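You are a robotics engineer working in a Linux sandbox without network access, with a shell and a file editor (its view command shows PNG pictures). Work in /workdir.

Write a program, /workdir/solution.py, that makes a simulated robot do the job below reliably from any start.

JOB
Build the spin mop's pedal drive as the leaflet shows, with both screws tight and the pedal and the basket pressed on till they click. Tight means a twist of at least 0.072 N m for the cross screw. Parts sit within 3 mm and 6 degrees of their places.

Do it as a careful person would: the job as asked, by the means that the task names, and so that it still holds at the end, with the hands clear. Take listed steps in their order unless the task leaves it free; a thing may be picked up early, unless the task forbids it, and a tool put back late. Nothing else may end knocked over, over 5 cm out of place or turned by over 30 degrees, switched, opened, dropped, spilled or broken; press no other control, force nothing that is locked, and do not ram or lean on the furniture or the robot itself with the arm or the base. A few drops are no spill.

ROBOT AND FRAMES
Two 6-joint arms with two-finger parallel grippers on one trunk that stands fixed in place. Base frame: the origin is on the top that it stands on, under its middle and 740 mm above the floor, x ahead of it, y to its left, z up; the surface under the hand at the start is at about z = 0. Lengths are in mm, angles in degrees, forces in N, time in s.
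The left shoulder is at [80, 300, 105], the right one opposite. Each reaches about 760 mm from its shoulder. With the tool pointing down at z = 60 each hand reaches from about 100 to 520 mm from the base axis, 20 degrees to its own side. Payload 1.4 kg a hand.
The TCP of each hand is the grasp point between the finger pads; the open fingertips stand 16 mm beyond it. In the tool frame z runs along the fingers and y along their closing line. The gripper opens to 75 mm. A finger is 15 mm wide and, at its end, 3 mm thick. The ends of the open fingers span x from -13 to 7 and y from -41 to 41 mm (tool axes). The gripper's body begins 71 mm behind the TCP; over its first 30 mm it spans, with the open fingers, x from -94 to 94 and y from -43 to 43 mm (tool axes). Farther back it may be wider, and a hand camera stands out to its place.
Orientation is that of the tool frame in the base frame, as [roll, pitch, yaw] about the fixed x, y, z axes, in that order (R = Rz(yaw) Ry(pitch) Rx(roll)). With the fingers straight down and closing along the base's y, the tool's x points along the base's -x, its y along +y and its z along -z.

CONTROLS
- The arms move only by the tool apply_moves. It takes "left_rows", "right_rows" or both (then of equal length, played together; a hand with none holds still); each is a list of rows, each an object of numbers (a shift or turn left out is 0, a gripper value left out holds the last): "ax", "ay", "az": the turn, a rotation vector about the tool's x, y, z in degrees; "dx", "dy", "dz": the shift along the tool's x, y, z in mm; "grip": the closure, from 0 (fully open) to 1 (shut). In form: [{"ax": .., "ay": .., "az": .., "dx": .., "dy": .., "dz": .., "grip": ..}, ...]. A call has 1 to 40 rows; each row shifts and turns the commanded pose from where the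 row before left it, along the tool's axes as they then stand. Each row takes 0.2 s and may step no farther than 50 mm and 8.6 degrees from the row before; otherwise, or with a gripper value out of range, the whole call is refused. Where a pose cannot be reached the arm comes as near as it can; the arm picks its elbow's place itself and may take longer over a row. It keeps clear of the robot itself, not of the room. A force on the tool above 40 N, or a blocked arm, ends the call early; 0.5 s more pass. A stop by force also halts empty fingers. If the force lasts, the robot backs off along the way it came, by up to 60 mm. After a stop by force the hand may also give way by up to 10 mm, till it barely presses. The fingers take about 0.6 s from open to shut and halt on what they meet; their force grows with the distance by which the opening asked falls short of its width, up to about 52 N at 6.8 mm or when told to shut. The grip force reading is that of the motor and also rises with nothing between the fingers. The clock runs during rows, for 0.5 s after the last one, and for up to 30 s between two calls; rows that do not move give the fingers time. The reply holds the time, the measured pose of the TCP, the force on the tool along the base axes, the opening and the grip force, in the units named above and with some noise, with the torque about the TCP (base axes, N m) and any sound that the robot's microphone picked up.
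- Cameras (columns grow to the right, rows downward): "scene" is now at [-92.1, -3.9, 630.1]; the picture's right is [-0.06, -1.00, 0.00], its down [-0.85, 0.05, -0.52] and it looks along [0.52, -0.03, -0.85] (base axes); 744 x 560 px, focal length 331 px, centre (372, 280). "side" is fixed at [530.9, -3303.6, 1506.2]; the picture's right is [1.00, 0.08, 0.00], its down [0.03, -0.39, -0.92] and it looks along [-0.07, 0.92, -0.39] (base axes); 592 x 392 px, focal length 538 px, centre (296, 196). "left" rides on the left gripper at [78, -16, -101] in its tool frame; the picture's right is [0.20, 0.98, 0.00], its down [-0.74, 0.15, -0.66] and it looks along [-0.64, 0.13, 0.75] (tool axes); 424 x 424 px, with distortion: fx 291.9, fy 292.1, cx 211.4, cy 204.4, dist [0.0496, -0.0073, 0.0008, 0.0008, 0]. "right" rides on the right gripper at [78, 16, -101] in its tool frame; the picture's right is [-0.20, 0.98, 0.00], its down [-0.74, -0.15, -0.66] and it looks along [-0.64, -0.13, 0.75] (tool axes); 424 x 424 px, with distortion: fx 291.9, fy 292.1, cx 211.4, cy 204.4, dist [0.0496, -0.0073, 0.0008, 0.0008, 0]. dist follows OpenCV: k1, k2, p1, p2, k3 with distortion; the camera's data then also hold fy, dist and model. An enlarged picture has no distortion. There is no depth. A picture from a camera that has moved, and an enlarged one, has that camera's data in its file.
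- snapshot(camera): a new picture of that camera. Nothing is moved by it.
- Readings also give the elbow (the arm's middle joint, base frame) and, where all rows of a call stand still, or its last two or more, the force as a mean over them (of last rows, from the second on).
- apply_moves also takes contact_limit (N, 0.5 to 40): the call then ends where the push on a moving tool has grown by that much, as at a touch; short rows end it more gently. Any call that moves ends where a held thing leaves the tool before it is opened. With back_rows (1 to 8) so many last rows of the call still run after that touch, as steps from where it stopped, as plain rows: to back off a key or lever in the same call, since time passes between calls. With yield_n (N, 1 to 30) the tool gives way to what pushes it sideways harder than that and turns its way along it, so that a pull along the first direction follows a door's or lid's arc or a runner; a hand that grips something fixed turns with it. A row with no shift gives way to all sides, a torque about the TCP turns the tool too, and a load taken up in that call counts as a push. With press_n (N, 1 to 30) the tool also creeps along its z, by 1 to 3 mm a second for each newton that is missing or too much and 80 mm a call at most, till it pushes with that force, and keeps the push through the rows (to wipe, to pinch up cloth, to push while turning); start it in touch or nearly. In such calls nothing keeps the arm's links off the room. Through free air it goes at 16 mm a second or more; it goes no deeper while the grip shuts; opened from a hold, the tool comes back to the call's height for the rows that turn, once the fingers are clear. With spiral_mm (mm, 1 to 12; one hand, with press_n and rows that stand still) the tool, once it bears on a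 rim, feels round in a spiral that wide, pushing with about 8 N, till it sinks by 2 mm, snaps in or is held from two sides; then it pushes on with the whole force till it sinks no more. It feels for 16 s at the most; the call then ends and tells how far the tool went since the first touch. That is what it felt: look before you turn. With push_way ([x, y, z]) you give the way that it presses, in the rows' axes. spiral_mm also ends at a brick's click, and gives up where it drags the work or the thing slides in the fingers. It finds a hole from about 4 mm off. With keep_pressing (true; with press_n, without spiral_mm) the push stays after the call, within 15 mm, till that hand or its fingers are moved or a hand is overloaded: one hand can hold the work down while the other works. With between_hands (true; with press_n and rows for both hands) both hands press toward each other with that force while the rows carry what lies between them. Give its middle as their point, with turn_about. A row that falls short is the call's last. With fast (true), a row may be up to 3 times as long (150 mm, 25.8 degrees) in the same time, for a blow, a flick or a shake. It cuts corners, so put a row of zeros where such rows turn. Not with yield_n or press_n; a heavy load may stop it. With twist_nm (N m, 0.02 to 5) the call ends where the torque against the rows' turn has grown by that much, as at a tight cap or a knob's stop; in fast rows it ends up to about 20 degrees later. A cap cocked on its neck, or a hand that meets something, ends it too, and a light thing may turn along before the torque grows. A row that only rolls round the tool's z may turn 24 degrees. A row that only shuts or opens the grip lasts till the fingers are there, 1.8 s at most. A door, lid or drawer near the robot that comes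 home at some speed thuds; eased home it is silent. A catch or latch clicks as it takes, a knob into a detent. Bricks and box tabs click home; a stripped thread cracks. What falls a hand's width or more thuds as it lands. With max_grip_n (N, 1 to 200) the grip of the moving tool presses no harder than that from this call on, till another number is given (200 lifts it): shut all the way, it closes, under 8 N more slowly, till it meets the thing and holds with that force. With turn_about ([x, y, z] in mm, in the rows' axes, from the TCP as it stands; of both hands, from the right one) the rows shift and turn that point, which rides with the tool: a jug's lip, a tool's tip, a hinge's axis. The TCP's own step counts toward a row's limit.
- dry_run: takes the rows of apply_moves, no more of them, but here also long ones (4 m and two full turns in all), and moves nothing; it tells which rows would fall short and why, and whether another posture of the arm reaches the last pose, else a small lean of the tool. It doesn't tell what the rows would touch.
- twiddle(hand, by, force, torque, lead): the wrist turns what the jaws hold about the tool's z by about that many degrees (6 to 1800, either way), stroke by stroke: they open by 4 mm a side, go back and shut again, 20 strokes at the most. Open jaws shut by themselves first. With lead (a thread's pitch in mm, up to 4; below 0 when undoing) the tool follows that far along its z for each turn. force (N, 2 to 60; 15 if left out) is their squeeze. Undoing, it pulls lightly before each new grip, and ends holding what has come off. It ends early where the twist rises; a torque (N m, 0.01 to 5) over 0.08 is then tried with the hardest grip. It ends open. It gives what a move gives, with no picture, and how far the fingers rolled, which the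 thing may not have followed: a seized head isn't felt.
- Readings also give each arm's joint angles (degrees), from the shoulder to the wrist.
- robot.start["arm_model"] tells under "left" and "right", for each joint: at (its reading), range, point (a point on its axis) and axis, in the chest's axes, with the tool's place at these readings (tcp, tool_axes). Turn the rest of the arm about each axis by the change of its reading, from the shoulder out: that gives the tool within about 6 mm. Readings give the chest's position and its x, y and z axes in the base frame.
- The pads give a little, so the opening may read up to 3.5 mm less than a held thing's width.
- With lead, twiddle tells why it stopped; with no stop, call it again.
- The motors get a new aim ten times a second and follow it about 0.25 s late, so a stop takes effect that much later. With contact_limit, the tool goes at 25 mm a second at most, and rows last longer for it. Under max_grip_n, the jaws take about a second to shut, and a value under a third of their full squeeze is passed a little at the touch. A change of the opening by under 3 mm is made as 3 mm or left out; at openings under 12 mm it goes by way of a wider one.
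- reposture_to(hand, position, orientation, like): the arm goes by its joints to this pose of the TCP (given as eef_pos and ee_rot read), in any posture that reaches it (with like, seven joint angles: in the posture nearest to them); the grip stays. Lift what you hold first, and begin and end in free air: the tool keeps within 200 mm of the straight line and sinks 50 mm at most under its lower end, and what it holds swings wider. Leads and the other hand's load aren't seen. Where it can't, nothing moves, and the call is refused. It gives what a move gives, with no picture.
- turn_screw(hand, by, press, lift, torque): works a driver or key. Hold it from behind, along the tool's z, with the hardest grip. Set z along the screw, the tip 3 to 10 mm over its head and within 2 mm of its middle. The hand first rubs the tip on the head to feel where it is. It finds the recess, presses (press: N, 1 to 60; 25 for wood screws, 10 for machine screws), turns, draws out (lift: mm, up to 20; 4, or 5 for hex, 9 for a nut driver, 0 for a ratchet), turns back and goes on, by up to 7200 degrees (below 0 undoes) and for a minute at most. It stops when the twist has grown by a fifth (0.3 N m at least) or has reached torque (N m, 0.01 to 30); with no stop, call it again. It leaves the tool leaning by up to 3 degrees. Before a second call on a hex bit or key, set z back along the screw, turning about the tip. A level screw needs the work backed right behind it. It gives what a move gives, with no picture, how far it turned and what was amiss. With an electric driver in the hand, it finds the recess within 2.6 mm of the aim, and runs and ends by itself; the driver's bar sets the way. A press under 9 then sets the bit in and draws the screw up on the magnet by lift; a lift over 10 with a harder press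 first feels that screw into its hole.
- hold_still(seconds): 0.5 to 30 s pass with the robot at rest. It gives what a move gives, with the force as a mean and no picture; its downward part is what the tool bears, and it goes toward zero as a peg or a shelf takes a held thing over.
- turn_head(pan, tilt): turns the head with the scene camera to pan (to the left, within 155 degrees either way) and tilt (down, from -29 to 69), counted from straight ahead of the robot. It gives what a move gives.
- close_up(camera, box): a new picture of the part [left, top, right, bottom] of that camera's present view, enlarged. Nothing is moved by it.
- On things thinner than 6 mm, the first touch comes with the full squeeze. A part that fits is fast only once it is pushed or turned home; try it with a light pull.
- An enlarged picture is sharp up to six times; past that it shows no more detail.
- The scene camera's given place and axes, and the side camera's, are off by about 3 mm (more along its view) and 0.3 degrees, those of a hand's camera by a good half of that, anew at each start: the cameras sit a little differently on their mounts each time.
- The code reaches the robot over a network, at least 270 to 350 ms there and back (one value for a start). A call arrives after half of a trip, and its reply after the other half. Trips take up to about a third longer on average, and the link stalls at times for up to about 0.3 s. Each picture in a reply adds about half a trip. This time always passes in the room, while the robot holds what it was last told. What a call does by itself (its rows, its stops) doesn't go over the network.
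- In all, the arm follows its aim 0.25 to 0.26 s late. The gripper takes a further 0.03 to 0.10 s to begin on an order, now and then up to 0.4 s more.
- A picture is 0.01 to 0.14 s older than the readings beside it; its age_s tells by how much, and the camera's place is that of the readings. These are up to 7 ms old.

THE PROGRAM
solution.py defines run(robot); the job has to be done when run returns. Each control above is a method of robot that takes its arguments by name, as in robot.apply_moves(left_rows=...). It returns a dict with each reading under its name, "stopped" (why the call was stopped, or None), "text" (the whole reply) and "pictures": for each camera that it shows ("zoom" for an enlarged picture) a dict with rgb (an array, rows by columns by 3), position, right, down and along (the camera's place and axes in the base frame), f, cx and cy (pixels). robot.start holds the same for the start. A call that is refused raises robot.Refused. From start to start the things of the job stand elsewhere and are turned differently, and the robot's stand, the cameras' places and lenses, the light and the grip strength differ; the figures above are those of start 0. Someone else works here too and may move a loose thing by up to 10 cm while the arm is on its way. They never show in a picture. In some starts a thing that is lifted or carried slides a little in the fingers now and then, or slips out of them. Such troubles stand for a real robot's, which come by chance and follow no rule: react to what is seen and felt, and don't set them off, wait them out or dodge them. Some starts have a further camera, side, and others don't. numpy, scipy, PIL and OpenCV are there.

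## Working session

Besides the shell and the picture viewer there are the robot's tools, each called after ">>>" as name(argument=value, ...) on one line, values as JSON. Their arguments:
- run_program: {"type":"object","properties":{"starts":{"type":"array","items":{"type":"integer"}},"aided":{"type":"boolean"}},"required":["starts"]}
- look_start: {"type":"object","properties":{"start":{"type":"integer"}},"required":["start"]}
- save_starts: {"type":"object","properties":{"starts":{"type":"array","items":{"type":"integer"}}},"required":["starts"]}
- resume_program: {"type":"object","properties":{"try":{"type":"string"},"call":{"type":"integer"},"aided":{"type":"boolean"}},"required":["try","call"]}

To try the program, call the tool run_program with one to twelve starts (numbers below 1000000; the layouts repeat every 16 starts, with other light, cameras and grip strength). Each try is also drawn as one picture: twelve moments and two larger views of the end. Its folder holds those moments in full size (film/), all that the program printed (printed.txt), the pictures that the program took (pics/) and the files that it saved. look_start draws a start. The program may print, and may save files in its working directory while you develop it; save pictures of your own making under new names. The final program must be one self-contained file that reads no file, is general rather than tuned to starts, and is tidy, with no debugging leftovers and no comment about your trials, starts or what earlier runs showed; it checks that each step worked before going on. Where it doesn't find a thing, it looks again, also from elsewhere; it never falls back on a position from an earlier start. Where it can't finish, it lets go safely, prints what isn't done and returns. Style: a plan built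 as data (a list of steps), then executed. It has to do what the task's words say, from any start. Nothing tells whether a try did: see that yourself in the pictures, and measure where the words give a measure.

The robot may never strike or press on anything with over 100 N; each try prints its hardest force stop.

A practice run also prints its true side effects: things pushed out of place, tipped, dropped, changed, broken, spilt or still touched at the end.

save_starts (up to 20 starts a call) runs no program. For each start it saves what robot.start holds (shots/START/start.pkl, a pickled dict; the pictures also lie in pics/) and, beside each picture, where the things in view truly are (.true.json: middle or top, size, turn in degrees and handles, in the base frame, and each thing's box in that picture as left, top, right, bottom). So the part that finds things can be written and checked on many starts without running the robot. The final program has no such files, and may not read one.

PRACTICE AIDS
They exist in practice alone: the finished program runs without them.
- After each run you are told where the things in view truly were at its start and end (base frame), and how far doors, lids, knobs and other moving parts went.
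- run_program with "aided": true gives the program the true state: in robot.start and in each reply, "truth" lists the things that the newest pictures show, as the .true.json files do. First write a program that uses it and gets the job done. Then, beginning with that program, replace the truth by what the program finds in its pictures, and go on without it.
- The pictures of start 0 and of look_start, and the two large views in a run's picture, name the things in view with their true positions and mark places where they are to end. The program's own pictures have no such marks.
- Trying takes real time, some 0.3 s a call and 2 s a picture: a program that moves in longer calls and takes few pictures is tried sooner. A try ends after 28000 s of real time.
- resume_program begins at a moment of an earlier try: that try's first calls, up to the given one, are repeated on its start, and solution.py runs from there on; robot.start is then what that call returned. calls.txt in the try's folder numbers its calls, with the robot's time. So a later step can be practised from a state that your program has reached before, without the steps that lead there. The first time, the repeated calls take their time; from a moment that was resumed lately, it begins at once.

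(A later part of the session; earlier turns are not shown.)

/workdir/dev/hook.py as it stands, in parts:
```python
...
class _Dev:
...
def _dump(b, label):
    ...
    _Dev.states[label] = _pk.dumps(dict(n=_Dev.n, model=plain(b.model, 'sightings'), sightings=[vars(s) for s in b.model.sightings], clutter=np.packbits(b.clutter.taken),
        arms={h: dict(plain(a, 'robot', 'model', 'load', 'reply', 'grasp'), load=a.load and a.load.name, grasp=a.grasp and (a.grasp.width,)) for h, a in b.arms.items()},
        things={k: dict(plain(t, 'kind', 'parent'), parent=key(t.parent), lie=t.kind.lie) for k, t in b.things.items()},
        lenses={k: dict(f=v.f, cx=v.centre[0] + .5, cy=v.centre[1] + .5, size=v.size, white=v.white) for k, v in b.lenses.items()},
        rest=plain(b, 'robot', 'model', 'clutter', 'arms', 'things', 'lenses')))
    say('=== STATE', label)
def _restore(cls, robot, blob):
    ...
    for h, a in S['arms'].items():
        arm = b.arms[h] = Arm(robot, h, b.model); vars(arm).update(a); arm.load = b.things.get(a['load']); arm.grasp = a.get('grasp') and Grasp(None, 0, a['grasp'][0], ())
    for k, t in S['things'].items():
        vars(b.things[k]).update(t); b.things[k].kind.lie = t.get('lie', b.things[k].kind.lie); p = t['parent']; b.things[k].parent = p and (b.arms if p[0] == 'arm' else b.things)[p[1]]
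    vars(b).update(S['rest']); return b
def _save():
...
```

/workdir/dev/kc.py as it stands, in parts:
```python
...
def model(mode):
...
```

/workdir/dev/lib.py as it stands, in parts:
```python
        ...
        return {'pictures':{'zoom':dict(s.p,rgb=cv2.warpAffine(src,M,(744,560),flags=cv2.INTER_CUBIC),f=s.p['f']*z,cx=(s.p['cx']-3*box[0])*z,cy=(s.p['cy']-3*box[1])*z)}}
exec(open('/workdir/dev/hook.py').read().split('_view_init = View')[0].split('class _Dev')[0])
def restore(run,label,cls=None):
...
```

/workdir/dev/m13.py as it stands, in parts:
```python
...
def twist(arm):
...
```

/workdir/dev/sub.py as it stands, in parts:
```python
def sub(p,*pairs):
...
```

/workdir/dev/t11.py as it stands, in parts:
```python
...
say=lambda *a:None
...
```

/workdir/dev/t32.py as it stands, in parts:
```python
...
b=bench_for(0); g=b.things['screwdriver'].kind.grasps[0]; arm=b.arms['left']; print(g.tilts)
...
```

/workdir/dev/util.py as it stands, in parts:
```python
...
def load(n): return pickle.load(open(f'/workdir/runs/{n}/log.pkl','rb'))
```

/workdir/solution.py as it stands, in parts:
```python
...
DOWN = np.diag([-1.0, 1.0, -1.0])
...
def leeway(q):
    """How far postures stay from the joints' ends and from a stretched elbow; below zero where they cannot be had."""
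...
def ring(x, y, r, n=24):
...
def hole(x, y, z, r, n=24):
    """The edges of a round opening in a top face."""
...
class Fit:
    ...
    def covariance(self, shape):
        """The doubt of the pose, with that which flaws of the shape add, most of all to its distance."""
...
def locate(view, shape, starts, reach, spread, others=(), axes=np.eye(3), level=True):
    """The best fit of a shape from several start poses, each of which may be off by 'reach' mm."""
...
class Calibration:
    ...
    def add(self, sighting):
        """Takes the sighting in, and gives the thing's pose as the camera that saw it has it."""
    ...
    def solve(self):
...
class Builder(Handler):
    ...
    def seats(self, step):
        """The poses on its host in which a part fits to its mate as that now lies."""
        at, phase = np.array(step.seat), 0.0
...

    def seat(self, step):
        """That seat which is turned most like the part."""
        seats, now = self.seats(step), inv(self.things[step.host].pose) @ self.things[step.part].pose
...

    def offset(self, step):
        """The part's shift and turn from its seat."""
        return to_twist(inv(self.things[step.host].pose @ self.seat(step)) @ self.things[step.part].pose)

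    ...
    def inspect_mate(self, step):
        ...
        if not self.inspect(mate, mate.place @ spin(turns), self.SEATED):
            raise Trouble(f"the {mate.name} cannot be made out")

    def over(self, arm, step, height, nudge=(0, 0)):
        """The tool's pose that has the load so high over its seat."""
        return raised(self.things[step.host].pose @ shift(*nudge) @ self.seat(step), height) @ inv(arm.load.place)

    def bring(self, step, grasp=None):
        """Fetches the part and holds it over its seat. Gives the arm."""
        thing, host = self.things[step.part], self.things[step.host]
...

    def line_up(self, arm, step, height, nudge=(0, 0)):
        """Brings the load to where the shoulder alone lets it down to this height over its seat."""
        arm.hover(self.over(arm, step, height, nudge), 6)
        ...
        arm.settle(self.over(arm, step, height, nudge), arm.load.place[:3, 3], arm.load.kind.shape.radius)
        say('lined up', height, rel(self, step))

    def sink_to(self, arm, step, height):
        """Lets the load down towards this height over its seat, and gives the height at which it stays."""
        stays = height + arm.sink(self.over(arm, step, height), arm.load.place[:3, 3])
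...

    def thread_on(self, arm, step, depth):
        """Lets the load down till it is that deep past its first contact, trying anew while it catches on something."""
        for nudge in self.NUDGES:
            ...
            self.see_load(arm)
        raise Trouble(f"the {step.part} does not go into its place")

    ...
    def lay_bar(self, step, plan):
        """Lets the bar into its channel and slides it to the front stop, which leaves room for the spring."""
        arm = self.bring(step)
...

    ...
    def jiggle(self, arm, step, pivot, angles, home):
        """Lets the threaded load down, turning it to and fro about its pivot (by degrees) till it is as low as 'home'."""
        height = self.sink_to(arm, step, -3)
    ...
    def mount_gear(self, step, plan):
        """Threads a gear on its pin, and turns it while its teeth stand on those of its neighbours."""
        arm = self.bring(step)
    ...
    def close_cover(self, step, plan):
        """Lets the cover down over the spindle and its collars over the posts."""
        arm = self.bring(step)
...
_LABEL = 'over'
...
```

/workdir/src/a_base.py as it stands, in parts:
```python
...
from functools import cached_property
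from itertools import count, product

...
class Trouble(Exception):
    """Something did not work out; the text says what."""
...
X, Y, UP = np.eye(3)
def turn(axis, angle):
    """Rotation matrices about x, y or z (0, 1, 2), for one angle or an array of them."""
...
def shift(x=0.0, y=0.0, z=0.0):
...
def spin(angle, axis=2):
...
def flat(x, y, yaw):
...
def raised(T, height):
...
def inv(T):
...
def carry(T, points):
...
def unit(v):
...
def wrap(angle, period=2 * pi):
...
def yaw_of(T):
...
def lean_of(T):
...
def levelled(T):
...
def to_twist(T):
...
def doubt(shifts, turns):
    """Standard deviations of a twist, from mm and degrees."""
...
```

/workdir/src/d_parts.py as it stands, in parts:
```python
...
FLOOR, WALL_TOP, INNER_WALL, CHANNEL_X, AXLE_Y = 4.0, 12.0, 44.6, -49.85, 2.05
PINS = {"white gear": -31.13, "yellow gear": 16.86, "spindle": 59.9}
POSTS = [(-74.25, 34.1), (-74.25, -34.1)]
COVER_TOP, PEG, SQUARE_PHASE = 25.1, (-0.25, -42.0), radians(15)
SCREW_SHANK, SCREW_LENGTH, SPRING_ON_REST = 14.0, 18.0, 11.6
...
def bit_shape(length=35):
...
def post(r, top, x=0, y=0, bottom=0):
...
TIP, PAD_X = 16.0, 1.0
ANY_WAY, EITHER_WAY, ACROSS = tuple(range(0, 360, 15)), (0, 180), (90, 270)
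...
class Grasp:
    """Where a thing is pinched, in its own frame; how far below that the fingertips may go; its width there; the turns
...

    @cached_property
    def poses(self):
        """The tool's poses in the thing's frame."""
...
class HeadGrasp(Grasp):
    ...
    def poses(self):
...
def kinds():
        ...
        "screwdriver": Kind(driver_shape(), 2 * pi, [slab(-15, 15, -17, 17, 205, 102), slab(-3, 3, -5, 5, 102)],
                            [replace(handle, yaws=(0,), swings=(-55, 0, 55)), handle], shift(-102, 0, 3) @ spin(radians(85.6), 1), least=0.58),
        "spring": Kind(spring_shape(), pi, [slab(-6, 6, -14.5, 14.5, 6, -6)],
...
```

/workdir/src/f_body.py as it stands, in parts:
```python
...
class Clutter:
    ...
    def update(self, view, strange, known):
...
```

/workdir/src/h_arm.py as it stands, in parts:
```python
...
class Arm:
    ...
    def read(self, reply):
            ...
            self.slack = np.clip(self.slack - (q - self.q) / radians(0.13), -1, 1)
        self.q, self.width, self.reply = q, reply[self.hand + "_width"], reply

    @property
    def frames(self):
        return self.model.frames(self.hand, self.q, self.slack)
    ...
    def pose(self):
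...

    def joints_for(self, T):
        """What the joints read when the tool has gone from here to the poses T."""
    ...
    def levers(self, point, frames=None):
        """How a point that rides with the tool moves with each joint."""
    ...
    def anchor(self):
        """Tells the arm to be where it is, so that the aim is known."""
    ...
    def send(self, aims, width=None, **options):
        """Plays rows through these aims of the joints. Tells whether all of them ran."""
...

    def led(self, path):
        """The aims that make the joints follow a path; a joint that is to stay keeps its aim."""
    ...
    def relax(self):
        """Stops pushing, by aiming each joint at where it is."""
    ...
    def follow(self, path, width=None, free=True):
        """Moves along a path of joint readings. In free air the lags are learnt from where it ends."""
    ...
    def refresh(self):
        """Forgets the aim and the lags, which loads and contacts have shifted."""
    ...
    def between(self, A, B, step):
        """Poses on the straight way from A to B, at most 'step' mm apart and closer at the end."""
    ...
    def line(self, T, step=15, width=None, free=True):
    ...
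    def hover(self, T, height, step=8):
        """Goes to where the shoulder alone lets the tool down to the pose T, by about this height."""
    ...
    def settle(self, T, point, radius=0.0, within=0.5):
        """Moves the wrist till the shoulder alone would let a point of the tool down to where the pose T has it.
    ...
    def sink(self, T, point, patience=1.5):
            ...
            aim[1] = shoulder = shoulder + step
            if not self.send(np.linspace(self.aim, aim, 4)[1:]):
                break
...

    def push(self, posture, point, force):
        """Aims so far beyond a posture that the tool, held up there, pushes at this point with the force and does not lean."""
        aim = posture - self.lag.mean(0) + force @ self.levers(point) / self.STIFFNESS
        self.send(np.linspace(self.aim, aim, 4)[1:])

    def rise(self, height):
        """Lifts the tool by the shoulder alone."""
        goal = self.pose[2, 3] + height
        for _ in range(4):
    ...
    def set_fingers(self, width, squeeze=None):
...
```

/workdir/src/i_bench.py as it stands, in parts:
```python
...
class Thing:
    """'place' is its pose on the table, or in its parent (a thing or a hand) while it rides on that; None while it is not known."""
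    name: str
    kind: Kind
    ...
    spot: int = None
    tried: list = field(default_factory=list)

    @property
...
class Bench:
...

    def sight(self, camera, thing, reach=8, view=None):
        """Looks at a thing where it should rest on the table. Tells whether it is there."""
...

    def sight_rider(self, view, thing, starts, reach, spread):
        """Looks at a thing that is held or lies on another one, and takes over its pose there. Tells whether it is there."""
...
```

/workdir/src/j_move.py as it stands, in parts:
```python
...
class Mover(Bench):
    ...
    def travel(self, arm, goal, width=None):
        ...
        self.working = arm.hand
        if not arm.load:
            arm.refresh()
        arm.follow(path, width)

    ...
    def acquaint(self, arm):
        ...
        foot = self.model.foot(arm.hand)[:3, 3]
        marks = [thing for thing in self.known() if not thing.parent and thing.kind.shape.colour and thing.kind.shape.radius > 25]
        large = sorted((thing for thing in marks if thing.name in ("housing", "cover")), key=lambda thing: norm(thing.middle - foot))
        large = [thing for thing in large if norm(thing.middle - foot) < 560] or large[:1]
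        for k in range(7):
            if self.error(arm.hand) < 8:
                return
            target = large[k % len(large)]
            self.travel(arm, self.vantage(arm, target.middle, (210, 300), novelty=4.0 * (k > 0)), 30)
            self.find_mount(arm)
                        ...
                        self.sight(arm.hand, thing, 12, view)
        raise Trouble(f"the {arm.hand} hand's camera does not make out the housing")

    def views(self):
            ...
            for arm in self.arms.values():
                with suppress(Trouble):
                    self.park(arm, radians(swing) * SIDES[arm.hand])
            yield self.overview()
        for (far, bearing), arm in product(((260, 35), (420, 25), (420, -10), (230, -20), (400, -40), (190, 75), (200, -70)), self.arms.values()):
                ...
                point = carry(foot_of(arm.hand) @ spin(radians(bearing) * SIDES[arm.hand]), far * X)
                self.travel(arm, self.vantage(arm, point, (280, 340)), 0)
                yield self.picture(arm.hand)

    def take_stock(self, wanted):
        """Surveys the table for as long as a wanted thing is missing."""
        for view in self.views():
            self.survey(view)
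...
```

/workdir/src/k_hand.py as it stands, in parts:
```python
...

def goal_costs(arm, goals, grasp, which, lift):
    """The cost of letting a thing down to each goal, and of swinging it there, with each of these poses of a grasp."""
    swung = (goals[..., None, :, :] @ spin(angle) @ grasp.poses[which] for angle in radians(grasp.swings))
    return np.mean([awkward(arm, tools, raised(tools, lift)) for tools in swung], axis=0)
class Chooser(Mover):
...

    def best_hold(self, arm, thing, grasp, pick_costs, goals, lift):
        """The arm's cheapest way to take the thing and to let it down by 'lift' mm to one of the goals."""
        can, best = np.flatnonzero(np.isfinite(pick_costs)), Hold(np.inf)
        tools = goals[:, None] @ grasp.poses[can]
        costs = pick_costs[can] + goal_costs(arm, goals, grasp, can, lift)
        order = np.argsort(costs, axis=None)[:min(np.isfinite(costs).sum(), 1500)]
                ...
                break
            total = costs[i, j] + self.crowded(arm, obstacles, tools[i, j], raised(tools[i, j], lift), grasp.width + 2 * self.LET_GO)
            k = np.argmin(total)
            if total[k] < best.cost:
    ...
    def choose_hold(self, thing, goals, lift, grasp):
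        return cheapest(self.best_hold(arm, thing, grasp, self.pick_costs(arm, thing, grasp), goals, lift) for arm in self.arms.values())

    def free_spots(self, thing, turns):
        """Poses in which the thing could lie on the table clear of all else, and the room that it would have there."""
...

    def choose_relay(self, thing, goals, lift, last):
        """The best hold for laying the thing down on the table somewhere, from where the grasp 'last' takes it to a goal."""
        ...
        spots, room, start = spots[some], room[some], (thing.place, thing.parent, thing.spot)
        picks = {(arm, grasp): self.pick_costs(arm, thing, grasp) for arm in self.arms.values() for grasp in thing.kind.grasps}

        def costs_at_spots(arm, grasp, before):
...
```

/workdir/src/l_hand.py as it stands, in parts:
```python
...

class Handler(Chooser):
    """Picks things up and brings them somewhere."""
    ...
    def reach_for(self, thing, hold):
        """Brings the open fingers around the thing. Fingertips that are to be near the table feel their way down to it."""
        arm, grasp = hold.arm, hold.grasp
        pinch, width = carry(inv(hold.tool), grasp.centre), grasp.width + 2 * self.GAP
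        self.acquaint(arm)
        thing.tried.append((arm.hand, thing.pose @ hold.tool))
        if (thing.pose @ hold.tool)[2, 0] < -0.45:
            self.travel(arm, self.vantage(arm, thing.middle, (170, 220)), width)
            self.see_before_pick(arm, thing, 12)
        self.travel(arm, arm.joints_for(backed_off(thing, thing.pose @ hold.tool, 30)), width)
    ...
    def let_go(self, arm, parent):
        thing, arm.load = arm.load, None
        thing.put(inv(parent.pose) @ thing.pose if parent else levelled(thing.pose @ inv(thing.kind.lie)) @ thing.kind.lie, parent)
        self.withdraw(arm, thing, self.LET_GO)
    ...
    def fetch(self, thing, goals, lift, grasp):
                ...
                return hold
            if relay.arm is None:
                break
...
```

```bash
cd /workdir; cat src/e_see.py | sed -n 95,281p; cat src/f_body.py
```

```text
        """At a reduced scale: the edges' direction (as a doubled angle) and the slope of the tint."""
        if (colour, scale) not in self.levels:
            small = cv2.resize(self.rgb, None, fx=scale, fy=scale, interpolation=cv2.INTER_AREA)
            gx, gy = slopes(blurred(small, 0.6))
            strength = (gx * gx + gy * gy).sum(2)
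            layers = [layer.sum(2) / (strength + 0.04 ** 2) for layer in (gx * gx - gy * gy, 2 * gx * gy)]
            layers += [-3 * g for g in slopes(tint(colour, small))] if colour else [0 * strength] * 2
            free = cv2.resize(self.free, small.shape[1::-1], interpolation=cv2.INTER_NEAREST)
            self.levels[colour, scale] = blurred(np.dstack(layers) * free[..., None], 0.7)
        return self.levels[colour, scale]

    def pixel(self, local):
        return self.centre + self.f * local[..., :2] / np.maximum(local[..., 2:], 1.0)

    def project(self, points):
        return self.pixel(carry(inv(self.pose), points))

    def rays(self, pixels):
        offsets = (np.asarray(pixels, float) - self.centre) / self.f
        return np.concatenate([offsets, np.ones_like(offsets[..., :1])], -1) @ self.pose[:3, :3].T

    def on_level(self, pixels, z):
        ways = self.rays(pixels)
        return self.pose[:3, 3] + ways * ((z - self.pose[2, 3]) / np.minimum(ways[..., 2:], -1e-3))

    def shows(self, pixels, margin=3):
        column, row = np.moveaxis(pixels.round().clip(0, self.size - 1).astype(int), -1, 0)
        return ((pixels > margin) & (pixels < self.size - 1 - margin)).all(-1) & (self.free[row, column] > 0)


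class Edges:
    """The edge points of a shape at the pose T that a view shows, given other things that may hide them."""

    def __init__(self, view, shape, T, others=(), most=500):
        self.view, self.shape = view, shape
        points, tangents, n1, n2, kind = shape.marks
        eye = carry(inv(T), view.pose[:3, 3])
        ways = unit(eye - points)
        f1, f2 = (n1 * ways).sum(1), (n2 * ways).sum(1)
        contour = np.where(kind == WIRE, True, (f1 * f2 < 0) & (kind != OPENING))
        use = contour | np.where(kind == OPENING, f2 > 0.2, (f1 > 0) & (f2 > 0) & (kind == SHARP))
        use &= np.abs((tangents * ways).sum(1)) < 0.97
        pick = np.flatnonzero(use)
        pick = pick[np.linspace(0, len(pick) - 1, min(len(pick), 3 * most)).astype(int)]
        points, tangents, n1, n2, kind, ways, contour = (x[pick] for x in (points, tangents, n1, n2, kind, ways, contour))
        outward = unit(np.cross(tangents, ways))
        outward *= np.sign(np.where(kind == WIRE, n1[:, 2], (outward * (n1 + n2)).sum(1)) + 1e-9)[:, None]
        points = points + outward * np.abs(n1[:, 2:]) * (kind == WIRE)[:, None]
        lifted = points + 0.12 * outward * contour[:, None] + 0.3 * ways
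        shown = ~shape.hides(lifted, ways)
        whole = shown.sum()
        shown &= view.shows(view.project(carry(T, points)))
        for other, place in others:
            into = inv(place) @ T
            shown[shown] = ~other.hides(carry(into, lifted[shown]), ways[shown] @ into[:3, :3].T)
        self.share = shown.sum() / max(whole, 1)
        keep = np.flatnonzero(shown)
        keep = keep[np.linspace(0, len(keep) - 1, min(len(keep), most)).astype(int)]
        self.index = pick[keep]
        self.points, self.tangents, self.outward = points[keep], tangents[keep], outward[keep]
        gap = 0.2 + 2.5 * norm(eye - shape.centre) / view.f
        self.outline = contour[keep] & ~shape.hides(self.points + gap * self.outward + 60 * ways[keep], -ways[keep])

    def drawn(self, local):
        """Pixels and outward normals of the points, with the shape at this pose in the camera's frame."""
        at = self.view.pixel(carry(local, self.points))
        along = self.view.pixel(carry(local, self.points + 0.1 * self.tangents)) - at
        normal = unit(along[:, ::-1] * [1, -1])
        out = self.view.pixel(carry(local, self.points + 0.1 * self.outward)) - at
        return at, normal * np.sign((normal * out).sum(1) + 1e-12)[:, None]

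    def search(self, local, reach):
        """Looks along each point's normal for the picture's edge: its pixel, the normal and a weight."""
        at, normal = self.drawn(local)
        steps = np.arange(-np.ceil(reach) - 4, np.ceil(reach) + 4.1, 0.5)
        line = at[:, None] + normal[:, None] * steps[:, None]
        side = (normal[:, ::-1] * [1, -1])[:, None]
        colours = sum(sample(self.view.rgb, line + k * side) for k in (-1, 0, 1)) / 3
        slope = norm(gaussian_filter1d(colours, 1.6, axis=1, order=1), axis=2) * 2
        score = slope / (slope + 0.12)
        if self.shape.colour:
            own = sample(self.view.tinted(self.shape.colour), line)
            inner, outer = np.roll(own, 5, 1), np.roll(own, -5, 1)
            change = np.clip(inner - outer, 0, 1)
            score *= np.where(self.outline[:, None], 0.15 + 0.85 * change, 0.1 + 0.4 * np.maximum(inner, outer))
        peak = (slope >= np.roll(slope, 1, 1)) & (slope > np.roll(slope, -1, 1)) & (np.abs(steps) <= reach)
        best = np.argmax(score * peak * np.exp(-0.5 * (steps / (0.7 * reach)) ** 2), axis=1).clip(1, len(steps) - 2)
        rows = np.arange(len(at))
        left, mid, right = slope[rows, best - 1], slope[rows, best], slope[rows, best + 1]
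        offset = steps[best] + 0.25 * np.clip((right - left) / np.maximum(2 * mid - left - right, 1e-6), -2, 2)
        found = at + normal * offset[:, None]
        clear = peak[rows, best] & (mid > max(0.012, 2.2 * min(self.view.grain, 0.015))) & self.view.shows(found, 2)
        return found, normal, score[rows, best] * clear

    def terms(self, local, found, normal, weight, spread):
        """Normal equations for a twist of the shape in its own frame, and the points' misses in pixels."""
        p = carry(local, self.points)
        miss = ((found - self.view.pixel(p)) * normal).sum(1)
        pull = np.c_[normal, -(normal * p[:, :2]).sum(1) / p[:, 2]] * (self.view.f / p[:, 2:]) @ local[:3, :3]
        J = np.c_[pull, np.cross(self.points, pull)]
        w = weight * np.clip(1 - (miss / spread) ** 2, 0, 1) ** 2
        return (J.T * w) @ J, J.T @ (w * miss), miss


@dataclass
class Fit:
    """A shape fitted to a picture: its pose, the share of its outline and of all its edges that the picture
    bears out, the share of them that is in sight, and the information on the pose."""
    view: View
    pose: np.ndarray
    outline: float = 0.0
    edges: float = 0.0
    share: float = 0.0
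    information: np.ndarray = field(default_factory=lambda: np.zeros((6, 6)))

    def __post_init__(self):
        self.local = inv(self.view.pose) @ self.pose
        self.merit = (self.outline + self.edges) / 2

    def covariance(self, shape):
        """The doubt of the pose, with that which flaws of the shape add, most of all to its distance."""
        depth = (inv(self.local)[:3, 3] - shape.centre) * shape.flaw / shape.radius
        flaws = np.diag(np.r_[[0.1] * 3, [shape.flaw / shape.radius] * 3] ** 2) + np.pad(np.outer(depth, depth), (0, 3))
        return np.linalg.inv(self.information + np.diag(doubt(100, 60) ** -2)) + flaws


def stiffness_of(shape, T, spread, axes):
    """The information on a twist of the shape at T, given the doubt of its middle along and about the axes."""
    into = adjoint(pose(axes.T @ T[:3, :3]) @ pose(at=-shape.centre))
    return into.T @ np.diag(1 / spread ** 2) @ into


def fit(view, shape, start, spread, reach, others=(), axes=np.eye(3)):
    """Refines a pose on the edges. 'spread' is the start's doubt along and about the axes;
    'reach' is how far, in mm, the edges are sought at first."""
    stiffness, T = stiffness_of(shape, start, spread, axes), start
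    for stage, share in enumerate((1, 0.7, 0.45, 0.25, 0.12, 0, 0)):
        if stage in (0, 2, 5):
            edges = Edges(view, shape, T, others)
            if len(edges.points) < 12:
                return Fit(view, start)
        local = inv(view.pose) @ T
        pixels = max(2.5, min(45, share * reach * view.f / max(carry(local, shape.centre)[2], 50)))
        found, normal, weight = edges.search(local, pixels)
        trust = min(1, 150 / len(weight)) / (0.15 * pixels) ** 2
        for narrow in (1.6, 1.0, 0.7):
            H, push, miss = edges.terms(inv(view.pose) @ T, found, normal, weight * trust, narrow * pixels)
            T = T @ from_twist(np.linalg.solve(H + stiffness, push - stiffness @ to_twist(inv(start) @ T)))
    borne = (np.abs(miss) < 1.3) & (weight > 0.03)
    outline = (borne & (weight > 0.05))[edges.outline].mean() if edges.outline.sum() > 12 else borne.mean()
    return Fit(view, T, outline, borne.mean(), edges.share, H)


def sweep(view, shape, T, reach, others=(), level=True):
    """Slides the shape's edges over the picture by up to 'reach' mm. Gives the best score and the pose there,
    at the same height or, if not 'level', at the same distance."""
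    edges = Edges(view, shape, T, others, 250)
    if len(edges.points) < 12:
        return 0.0, T
    local = inv(view.pose) @ T
    middle = carry(local, shape.centre)
    scale = 2 ** (np.round(2 * np.log2(min(1, max(middle[2], 50) / (view.f * shape.grain * 0.8)))) / 2)
    at, normal = edges.drawn(local)
    at = ((at + 0.5) * scale - 0.5).round().astype(int)
    low, span = at.min(0), int(reach * view.f / max(middle[2], 50) * scale) + 1
    template = np.zeros((*(at.max(0) - low + 1)[::-1], 4), np.float32)
    nx, ny = normal.T
    np.add.at(template, tuple((at - low).T[::-1]), np.c_[nx * nx - ny * ny, 2 * nx * ny, normal * edges.outline[:, None]])
    window = cv2.warpAffine(view.features(shape.colour, scale), np.float32([[1, 0, span - low[0]], [0, 1, span - low[1]]]),
                            (template.shape[1] + 2 * span, template.shape[0] + 2 * span), flags=cv2.INTER_NEAREST)
    _, score, _, best = cv2.minMaxLoc(cv2.matchTemplate(window, template, cv2.TM_CCORR) / len(at))
    pixel, centre = view.pixel(middle) + (np.array(best) - span) / scale, carry(T, shape.centre)
    there = view.on_level(pixel, centre[2]) if level else view.pose[:3, 3] + view.rays(pixel) * middle[2]
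    return score, pose(at=there - centre) @ T


def locate(view, shape, starts, reach, spread, others=(), axes=np.eye(3), level=True):
    """The best fit of a shape from several start poses, each of which may be off by 'reach' mm."""
    swept = sorted((sweep(view, shape, T, reach, others, level) for T in starts), key=lambda s: -s[0])
    if reach > 15:
        near = carry(swept[0][1], shape.centre)
        swept = [sweep(view, shape, pose(at=near - carry(T, shape.centre)) @ T, 0.3 * shape.radius + 3, others, level) for T in starts]
        swept.sort(key=lambda s: -s[0])
    fits = [fit(view, shape, T, spread, 1.5 * shape.grain + 0.03 * shape.radius, others, axes) for T in [starts[0]] + [T for _, T in swept[:3]]]
    return max(fits, key=lambda f: f.merit * min(1, 0.5 + f.share / 0.3) + 0.02 * (f is fits[0]))


# ---------------------------------------------------------------- the robot's body

FINGER = np.array([[14.9, -3.5, 3.0], [-14.1, -35.5, 7.7], [-61.0, -80.0, 28.0]])  # tool z, x of the slanted edge, thickness
STRAIGHT_EDGE, FINGERS_SEEM_NEARER = 6.5, 1.4
FOLDED = radians([0, -35, 25, -25, 0, 0])
MAST = [Solid(rect(-25, 25, -25, 25), rect(-190, -140, -25, 25), 0, 560, edged=False), slab(-50, 42, -45, 45, 25)]
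ARM_BASE = [post(48, 110), slab(-42, 42, -104, 104, 6)]
KEEP_OUT = [Solid(ring(0, 0, 46, 8), ring(-120, 0, 42, 8), 0, 600, edged=False)] + MAST[1:] + [
    solid for y in (300, -300) for solid in (post(60, 165, 60, y), slab(18, 102, y - 104, y + 104, 6))]


def fingers(width, sections=2):
    """The fingers' shape in the tool's frame."""
    solids = []
    for side, k in product((1, -1), range(sections)):
        outer, inner = (rect(far, STRAIGHT_EDGE, *sorted([side * width / 2, side * (width / 2 + thick)])) for _, far, thick in FINGER[k:k + 2])
        solids.append(Solid(inner, outer, FINGER[k + 1, 0], FINGER[k, 0]))
    return Shape(solids, "black", 0.6)


def gripper_balls(hand, width):
    """Balls that fill the gripper, in the tool's frame: x, y, z, radius and the room that each should have."""
    balls = []
    for z in (14.4, 11, 7, 2, -4, -11, -20, -32, -46):
        far, r = np.interp(-z, -FINGER[:, 0], FINGER[:, 1]), np.interp(-z, -FINGER[:, 0], FINGER[:, 2]) / 2
        xs = np.linspace(far + r, STRAIGHT_EDGE - r, 2 + int((STRAIGHT_EDGE - far - 2 * r) / (2.2 * r + 2)))
        balls += [(x, side * (width / 2 + r), z, r, 1.5 + r / 2) for x in xs for side in (1, -1)]
    balls += [(x, y, -85, 17, 8) for x in (-78, -52, -26, -2) for y in (-36, -12, 12, 36)]
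    balls += [(-44, 0, -125, 38, 12), (-44, 0, -165, 42, 15), (78, -16 * SIDES[hand], -101, 20, 8)]
    return np.array(balls + [(x, -10 * SIDES[hand], -120, 14, 8) for x in (20, 50)])


def arm_balls(frames):
    """Balls that fill an arm from its shoulder to its wrist, for the frames that 'chain' gives."""
    steps = np.linspace(0, 1, 6)[:, None]
    links = steps * LINKS[2], FOREARM - (1 - steps) * [205, 0, 0], [[55, 0, -30], [55, 0, -80]]
    centres = np.concatenate([carry(frame, points) for frame, points in zip(frames[1:4], links)], -2)
    return centres, np.array([50, 40, 36, 36, 42, 55, 48, 38, 34, 34, 38, 46, 42, 42.0])


def arm_outlines(frames, hand, width):
    """Clouds of points whose hulls cover what the arm hides in a picture."""
    star = unit(np.array([v for v in product((-1, 0, 1), repeat=3) if any(v)], float))
    centres, radii = arm_balls(frames)
    balls = gripper_balls(hand, width)
    centres, radii = np.r_[centres, carry(frames[-1], balls[:, :3])], np.r_[radii, balls[:, 3]] + 10
    last = len(centres) - 1
    groups = [[k, k + 1] for k in range(11)] + [range(14, last - 4), [11, 12, 13, last - 4, last - 3], [last - 2, last - 1, last]]
    clouds = [(centres[group, None] + radii[group, None, None] * star).reshape(-1, 3) for group in map(list, groups)]
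    return clouds + [carry(foot_of(hand), solid.corners) for solid in ARM_BASE]


class Obstacles:
    """What a hand keeps clear of: the table, convex solids, the balls of the other arm and clutter of unknown shape."""

    def __init__(self, placed, balls, clutter):
        planes = [np.resize(np.c_[s.normals, -s.offsets], (10, 4)) @ inv(T) for solids, T in placed for s in solids]
        self.planes, self.balls, self.clutter = np.array(planes, np.float32), balls, clutter

    def room(self, points, radii, over_table=True):
        """The free distance around each ball."""
        spots = points.reshape(-1, 3).astype(np.float32)
        low, high = spots.min(0), spots.max(0)
        least = (self.planes[..., :3] * np.where(self.planes[..., :3] > 0, low, high)).sum(2) + self.planes[..., 3]
        free = np.minimum(spots[:, 2] if over_table else 80, self.clutter.distance(spots))
        for planes in self.planes[least.max(1) < 80]:
            free = np.minimum(free, (planes[:, :3] @ spots.T + planes[:, 3:]).max(0))
        for centre, radius in zip(*self.balls):
            if norm(centre - centre.clip(low, high)) < radius + 80:
                free = np.minimum(free, norm(spots - centre, axis=1) - radius)
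        return free.reshape(points.shape[:-1]) - radii


class Clutter:
    """A map of the places where something other than bare table or a known thing was seen."""
    CELL, CORNER, SIZE, HEIGHT = 4.0, np.array([-200.0, -900.0]), (300, 450), 33.0

    def __init__(self):
        self.taken = np.zeros(self.SIZE, bool)
        self.apart = np.full(self.SIZE, 1e3, np.float32)
        self.cells = np.dstack([np.dstack(np.indices(self.SIZE)) * self.CELL + self.CORNER, np.full(self.SIZE, 10.0)])

    def update(self, view, strange, known):
        pixels = view.project(self.cells)
        seen = view.shows(pixels) & (sample(known, pixels) == 0)
        self.taken = np.where(seen, sample(strange, pixels) > 0, self.taken)
        self.apart = cv2.distanceTransform((~self.taken).astype(np.uint8), cv2.DIST_L2, 5).clip(0, 250) * self.CELL

    def distance(self, points):
        i, j = ((points[:, :2] - self.CORNER) / self.CELL).round().clip(0, np.array(self.SIZE) - 1).astype(int).T
        aside, above = self.apart[i, j] - self.CELL, points[:, 2] - self.HEIGHT
        return np.where((aside > 0) & (above > 0), np.hypot(aside, above), np.maximum(aside, above))
```

```bash
cd /workdir; cat src/g_model.py; ls runs | tail -25
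```

```text
# ---------------------------------------------------------------- calibration

@dataclass
class Sighting:
    """A thing's pose in a camera's frame and its covariance, with the arm's joints and the side that their play was on.
    'spot' numbers the thing's place on the table; 'lie' is its pose in that place's frame."""
    camera: str
    q: np.ndarray
    slack: np.ndarray
    local: np.ndarray
    covariance: np.ndarray
    spot: int
    lie: np.ndarray


class Calibration:
    """The errors of both arms and of the cameras, estimated together with the places of the things seen at rest."""
    OFFSETS, FOOT, MOUNT, PLAY = slice(0, 6), slice(6, 12), slice(12, 18), slice(18, 24)
    ARM_DOUBT = np.r_[radians([1.5, 3, 3, 3, 3, 3]), doubt(14, [0.5, 0.5, 0.1]), doubt(0.4, 0.2), radians([0.06] * 6)]
    ARM_GUESS = np.r_[np.zeros(18), radians([0.11, 0.02, 0.02, 0.02, 0.02, 0.02])]
    WOBBLE = doubt(0.45, 0.13)
    HOME = radians([0, 25, -13, -12, 0, 0])

    def __init__(self, start):
        self.head = picture_pose(start["pictures"]["scene"])
        self.mounts = {hand: inv(read_pose(start, hand)) @ picture_pose(start["pictures"][hand]) for hand in SIDES}
        self.guess = np.r_[self.ARM_GUESS, self.ARM_GUESS, np.zeros(6)]
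        self.doubt = np.r_[self.ARM_DOUBT, self.ARM_DOUBT, doubt([3, 3, 5], 0.3)]
        self.x, self.sightings, self.eyes = self.guess.copy(), [], {hand: [] for hand in SIDES}

    def errors(self, hand, x=None):
        return (self.x if x is None else x)[0 if hand == "left" else 24:][:24]

    def foot(self, hand, x=None):
        return foot_of(hand) @ from_twist(self.errors(hand, x)[self.FOOT])

    def offsets(self, hand, slack, x=None):
        errors = self.errors(hand, x)
        return errors[self.OFFSETS] + errors[self.PLAY] * slack

    def frames(self, hand, q, slack=0, x=None):
        return chain(self.foot(hand, x), q + self.offsets(hand, slack, x))

    def mount(self, hand, x=None):
        return from_twist(self.errors(hand, x)[self.MOUNT]) @ self.mounts[hand]

    def camera(self, name, q=None, slack=0, x=None):
        if name == "scene":
            return self.head @ from_twist((self.x if x is None else x)[48:54])
        return self.frames(name, q, slack, x)[-1] @ self.mount(name, x)

    def add_mount(self, hand, eye):
        """Takes in a measurement of where a hand's camera sits on its tool."""
        self.eyes[hand].append(eye)
        self.mounts[hand][:3, 3] = np.median(self.eyes[hand], axis=0)

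    def new_spot(self, T, spread):
        """Opens a place on the table near the pose T, within so many mm, and gives its number."""
        place = [T[0, 3], T[1, 3], yaw_of(T)]
        self.x, self.guess = np.r_[self.x, place], np.r_[self.guess, place]
        self.doubt = np.r_[self.doubt, spread, spread, spread / 50]
        return (len(self.x) - 54) // 3 - 1

    def spot(self, number, x=None):
        return flat(*(self.x if x is None else x)[54:].reshape(-1, 3)[number].T)

    def add(self, sighting):
        """Takes the sighting in, and gives the thing's pose as the camera that saw it has it."""
        self.sightings.append(sighting)
        self.solve()
        resting = self.spot(sighting.spot) @ sighting.lie
        seen = self.camera(sighting.camera, sighting.q, sighting.slack) @ sighting.local
        wobble = np.diag(self.WOBBLE ** 2)
        return resting @ from_twist(wobble @ np.linalg.solve(wobble + sighting.covariance, to_twist(inv(resting) @ seen)))

    def solve(self):
        groups = []
        for name in {s.camera for s in self.sightings}:
            own = [s for s in self.sightings if s.camera == name]
            wobble = np.diag(self.WOBBLE ** 2)
            groups.append((name, *(np.array([getattr(s, key) for s in own]) for key in ("q", "slack", "local", "spot", "lie")),
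                           np.linalg.inv(np.linalg.cholesky([s.covariance + wobble for s in own]))))

        def misses(x):
            rows = [(weights @ to_twist(inv(self.spot(spots, x) @ lies) @ self.camera(name, q, slack, x) @ local)[..., None])[..., 0]
                    for name, q, slack, local, spots, lies, weights in groups]
            home = [(self.frames(hand, self.HOME, 0, x)[-1] - chain(foot_of(hand), self.HOME)[-1])[:3, 3] / 4 for hand in SIDES]
            return np.concatenate(rows + [np.concatenate(home)[None]])

        for _ in range(6):
            miss = misses(self.x)
            J = np.stack([(misses(self.x + 1e-3 * nudge) - miss) * 1e3 for nudge in np.diag(self.doubt)], -1)
            prior, step = (self.x - self.guess) / self.doubt, np.zeros(len(self.x))
            for again in range(4):
                left = miss + J @ step
                weight = 1 / (1 + (left ** 2).mean(1) / 4) if again else np.ones(len(miss))
                A, b = (J * np.sqrt(weight)[:, None, None]).reshape(-1, len(step)), (miss * np.sqrt(weight)[:, None]).ravel()
                step = -np.linalg.solve(A.T @ A + np.eye(len(step)), A.T @ b + prior)
            self.x = self.x + step * self.doubt
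            if np.abs(step[:54]).max() < 0.3:
                break


023_start22
024_start16
024_start22
024_start23
024_start30
025_start22
026_start23
027_start16
027_start22
027_start23
027_start30
028_start16
029_start16
030_start16
031_start16
032_start16
033_start16
034_start16
035_start16
036_start16
037_start16
038_start16
039_start16
040_start16
041_start16
```

```bash
cd /workdir; cp -r src src_041; cd dev; cat > e1.py <<'EOF'
from sub import *
sub('h_arm.py',
'''        self.q, self.width, self.reply = q, reply[self.hand + "_width"], reply
''','''        self.q, self.width, self.reply = q, reply[self.hand + "_width"], reply
        if self.load and "click" in reply["text"]:
            self.load.clicked = True
''',
'''    def joints_for(self, T):''','''    def twist(self, point):
        """The torque on the tool, in N m, about the vertical through a point."""
        return self.reply[self.hand + "_wrist_torque"][2] + np.cross(self.pose[:3, 3] - point, self.force)[2] / 1000

    def joints_for(self, T):''',
'''    def led(self, path):''','''    def glide(self, aim, rows):
        if self.aim is None:
            self.anchor()
        return self.send(np.linspace(self.aim, aim, rows + 1)[1:])

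    def led(self, path):''',
'''            if not self.send(np.linspace(self.aim, aim, 4)[1:]):''','''            if not self.glide(aim, 3):''')
between('h_arm.py','    def push(self','    def rise','''    def push(self, posture, point, force):
        """Aims so far beyond a posture that the tool, held up there, pushes down at this point of it and does not lean."""
        frames = self.model.frames(self.hand, posture, self.slack)
        aim = posture - self.lag.mean(0) - force * self.levers(carry(frames[-1], point), frames)[2] / self.STIFFNESS
        if leeway(aim) < 0 or not self.glide(aim, 4):
            raise Trouble(f"the {self.hand} arm cannot push there")

''')
sub('f_body.py','post(60, 165, 60, y)','post(72, 165, 60, y)')
sub('d_parts.py','swings=(-55, 0, 55)','swings=(52, 26, 0, -26, -52)',
'COVER_TOP, PEG, SQUARE_PHASE = 25.1,','COVER_SEAT, COVER_TOP, PEG, SQUARE_PHASE = 12.9, 25.1,',
'''    @cached_property
    def hull(self):''','''    def resting(self, T):
        """The pose near T in which it lies on the table."""
        return levelled(T @ inv(self.lie)) @ self.lie

    @cached_property
    def hull(self):''')
sub('i_bench.py',
'''None while it is not known."""''','''None while it is not known.
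    'home' is where it was first picked up, and 'tried' lists the holds that were tried on it since it was last laid down."""''',
'''    tried: list = field(default_factory=list)
''','''    home: np.ndarray = None
    clicked: bool = False
    tried: list = field(default_factory=list)
''')
between('i_bench.py','    def sight(self','    def sight_rider','''    def is_level(self, thing, found):
        """Whether a fit has the thing lying on the table, for all that the camera can tell."""
        off, error = to_twist(inv(thing.kind.resting(found.pose)) @ found.pose), self.error(found.view.camera)
        return off @ np.linalg.solve(found.covariance(thing.kind.shape) + np.diag(doubt(error / 3, error / 6) ** 2), off) < 30

    def sight(self, camera, thing, reach=8, view=None):
        """Looks at a thing where it should rest on the table. Tells whether it is there."""
        view = view or self.picture(camera, thing.middle, thing.kind.shape.radius + reach + 4)
        spread = doubt(max(2, reach / 3), [0.12 * reach + 0.5] * 2 + [3])
        fits = [self.fitted(view, thing, thing.turned(UP, 0.25 * reach), reach, spread)]
        if fits[0].merit < 0.8:
            fits += [self.fitted(view, thing, [fits[0].pose], 2, spread), self.fitted(view, thing, thing.turned(UP, 12, 3), reach + 10, spread)]
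        found = max(fits, key=lambda f: (f.merit + 0.04 * (f is fits[0])) * self.is_level(thing, f))
        there = found.merit > self.GOOD and self.is_level(thing, found)
        if there and found.share > 0.2:
            self.note(thing, found)
        return there

''')
sub('j_move.py',
'''        marks = [thing for thing in self.known() if not thing.parent and thing.kind.shape.colour and thing.kind.shape.radius > 25]
''','''        marks = [thing for thing in self.known() if not thing.parent and thing.kind.shape.flaw < 0.2 and thing.kind.shape.radius > 25]
''',
'''        for k in range(7):
            if self.error(arm.hand) < 8:
                return
            target = large[k % len(large)]
''','''        for k, target in enumerate((8 * large)[:8]):
            if self.error(arm.hand) < 8:
                break
''',
'''        raise Trouble(f"the {arm.hand} hand's camera does not make out the housing")''',
'''        if self.error(arm.hand) > 8:
            raise Trouble(f"the {arm.hand} hand's camera does not make out the housing")''',
'''            with suppress(Trouble):
                point = carry''','''            with suppress(Trouble):
                self.acquaint(arm)
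                point = carry''',
'''self.travel(arm, self.vantage(arm, point, (280, 340)), 0)''','''self.travel(arm, self.vantage(arm, point, (280, 340)), 0)''',
'''        if not arm.load:
            arm.refresh()
        arm.follow(path, width)''','''        if not arm.load:
            arm.refresh()
        arm.follow(path, None if arm.load else width)''')
sub('k_hand.py',
'''def goal_costs(arm, goals, grasp, which, lift):
    """The cost of letting a thing down to each goal, and of swinging it there, with each of these poses of a grasp."""
    swung = (goals[..., None, :, :] @ spin(angle) @ grasp.poses[which] for angle in radians(grasp.swings))''',
'''def goal_costs(arm, goals, grasp, which, lift):
    """The cost of letting a thing down to each goal, and of swinging it there, with each of these poses of a grasp."""
    swung = (goals[..., None, :, :] @ (spin(angle) @ grasp.poses[which]) for angle in radians(grasp.swings[::2]))''',
'''    def best_hold(self''','''    def ways(self, thing, grasps):
        """For each arm and grasp, the cost of taking the thing with each pose. A thing in a hand can only stay as it is held."""
        if not isinstance(thing.parent, Arm):
            return {(arm, grasp): self.pick_costs(arm, thing, grasp) for arm in self.arms.values() for grasp in grasps}
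        held = [replace(grasp) for grasp in grasps if grasp.width == thing.parent.grasp.width]
        for grasp in held:
            grasp.poses = inv(thing.place)[None]
        return {(thing.parent, grasp): np.zeros(1) for grasp in held}

    def best_hold(self''',
'''        tools = goals[:, None] @ grasp.poses[can]
''','',
'''            total = costs[i, j] + self.crowded(arm, obstacles, tools[i, j], raised(tools[i, j], lift), grasp.width + 2 * self.LET_GO)
''','''            tools = goals[i] @ spin(radians(grasp.swings))[:, None] @ grasp.poses[can[j]]
            total = costs[i, j] + self.crowded(arm, obstacles, tools, raised(tools, lift), grasp.width + 2 * self.LET_GO).max(0)
''',
'''        return cheapest(self.best_hold(arm, thing, grasp, self.pick_costs(arm, thing, grasp), goals, lift) for arm in self.arms.values())
''','''        return cheapest(self.best_hold(arm, thing, way, costs, goals, lift) for (arm, way), costs in self.ways(thing, [grasp]).items())
''',
'''        picks = {(arm, grasp): self.pick_costs(arm, thing, grasp) for arm in self.arms.values() for grasp in thing.kind.grasps}
''','''        picks = self.ways(thing, thing.kind.grasps)
''')
between('k_hand.py','    def free_spots','    def choose_relay','''    def room_at(self, thing, spots):
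        """The room that the thing would have around it if it lay at these poses."""
        cell, corner = 5.0, np.array([-100.0, -700.0])
        grid = np.dstack([np.dstack(np.indices((180, 280))) * cell + corner, np.full((180, 280), 20.0)])
        rooms = self.obstacles(self.arms["left"], thing).room(grid, 0, over_table=False)
        i, j = np.moveaxis(((carry(spots, thing.kind.footprint)[..., :2] - corner) / cell).round().clip(0, [179, 279]).astype(int), -1, 0)
        return rooms[i, j].min(1)

    def free_spots(self, thing, turns):
        """Poses in which the thing could lie on the table clear of all else, and the room that it would have there."""
        lying = pose(at=-carry(thing.kind.lie, thing.kind.shape.centre) * [1, 1, 0]) @ thing.kind.lie
        x, y = (axis.ravel() for axis in np.mgrid[140:480:20, -440:441:20])
        spots = (shift(x, y)[:, None] @ spin(np.linspace(0, 2 * pi, turns, endpoint=False)) @ lying).reshape(-1, 4, 4)
        room = self.room_at(thing, spots)
        return spots[room > 22], room[room > 22]

''')
sub('l_hand.py',
'''        arm, grasp = hold.arm, hold.grasp
        self.reach_for(thing, hold)
''','''        arm, grasp = hold.arm, hold.grasp
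        if arm.load is thing:
            return
        self.reach_for(thing, hold)
        if thing.home is None:
            thing.home = thing.kind.resting(thing.pose)
''',
'levelled(thing.pose @ inv(thing.kind.lie)) @ thing.kind.lie, parent)','thing.kind.resting(thing.pose), parent)',
'if relay.arm is None:','if relay.cost == np.inf:')
EOF
python e1.py; cd ..; cat > src/m_job.py <<'EOF'
# ---------------------------------------------------------------- putting the drive together

@dataclass
class Step:
    """One line of the plan: what is done with which part, and what shows that it has worked, if the action does not see to that.
    The part's seat is given on its host, with the number of turns about z that suit it alike, the height over it at which the part
    first meets something, the height from which it is let down, the part that it must fit to, and how far off it may end."""
    text: str
    action: object
    check: object
    part: str
    host: str = "housing"
    seat: tuple = None
    turns: int = 1
    entry: float = 0.0
    lift: float = 0.0
    mate: str = None
    play: tuple = (2.5, 2.5, 3.0)
    grasp: Grasp = None


class Builder(Handler):
    """Puts the parts in their places."""
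    SEATED, LOOSE = doubt([1.5, 1.5, 0.2], [0.2, 0.2, 2]), doubt([1.5, 1.5, 2], [1.5, 1.5, 3])
    NUDGES = (0, 0), (0, 0), (0.9, 0), (-0.9, 0), (0, 0.9), (0, -0.9)

    def __init__(self, robot, plan):
        super().__init__(robot)
        self.plan = plan

    def seats(self, step):
        """The poses on its host in which a part fits to its mate as that now lies."""
        at, phase = np.array(step.seat, float), 0.0
        mate = self.things.get(step.mate)
        if mate and mate.parent is self.things[step.host]:
            yaw = yaw_of(mate.place)
            phase = {"spindle": pi + pi / 12 - yaw * 22 / 12, "white gear": pi / 28 - (yaw - pi) * 10 / 28,
                     "basket": yaw + SQUARE_PHASE, "pedal": yaw}.get(step.part, 0.0)
            if step.part == "spring":
                at[1] = (carry(mate.place, [0, 57, 0])[1] + INNER_WALL) / 2
            if step.part in ("pedal", "basket"):
                at[:2] = carry(mate.place, [*(PEG if step.part == "pedal" else (0, 0)), 0])[:2]
        return shift(*at) @ spin(phase + np.linspace(0, 2 * pi, step.turns, endpoint=False))

    def seat(self, step):
        """That seat which is turned most like the part."""
        seats, now = self.seats(step), inv(self.things[step.host].pose) @ self.things[step.part].pose
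        return seats[np.argmin(np.abs(wrap(yaw_of(seats) - yaw_of(now))))]

    def offset(self, step):
        """The part's shift and turn from its seat."""
        return to_twist(inv(self.things[step.host].pose @ self.seat(step)) @ self.things[step.part].pose)

    # ------------------------------------------------------------ the work's place

    def step_costs(self, step, sites):
        """Roughly how awkward a step would be with the housing at these poses; any hold can be had by way of the table."""
        thing, seats = self.things[step.part], self.seats(step)
        grasp = step.grasp or thing.kind.grasps[0]
        every = 2 if len(seats) > 30 else max(1, len(seats) // 4)
        goals, costs = sites[:, None] @ shift(z=COVER_SEAT * (step.host == "cover")) @ seats[::every], []
        for arm in self.arms.values():
            picks = np.minimum(np.full(len(grasp.poses), 8), np.inf if thing.root.place is None else self.pick_costs(arm, thing, grasp))
            few = np.argsort(picks)[:10 if grasp.yaws is ANY_WAY else None]
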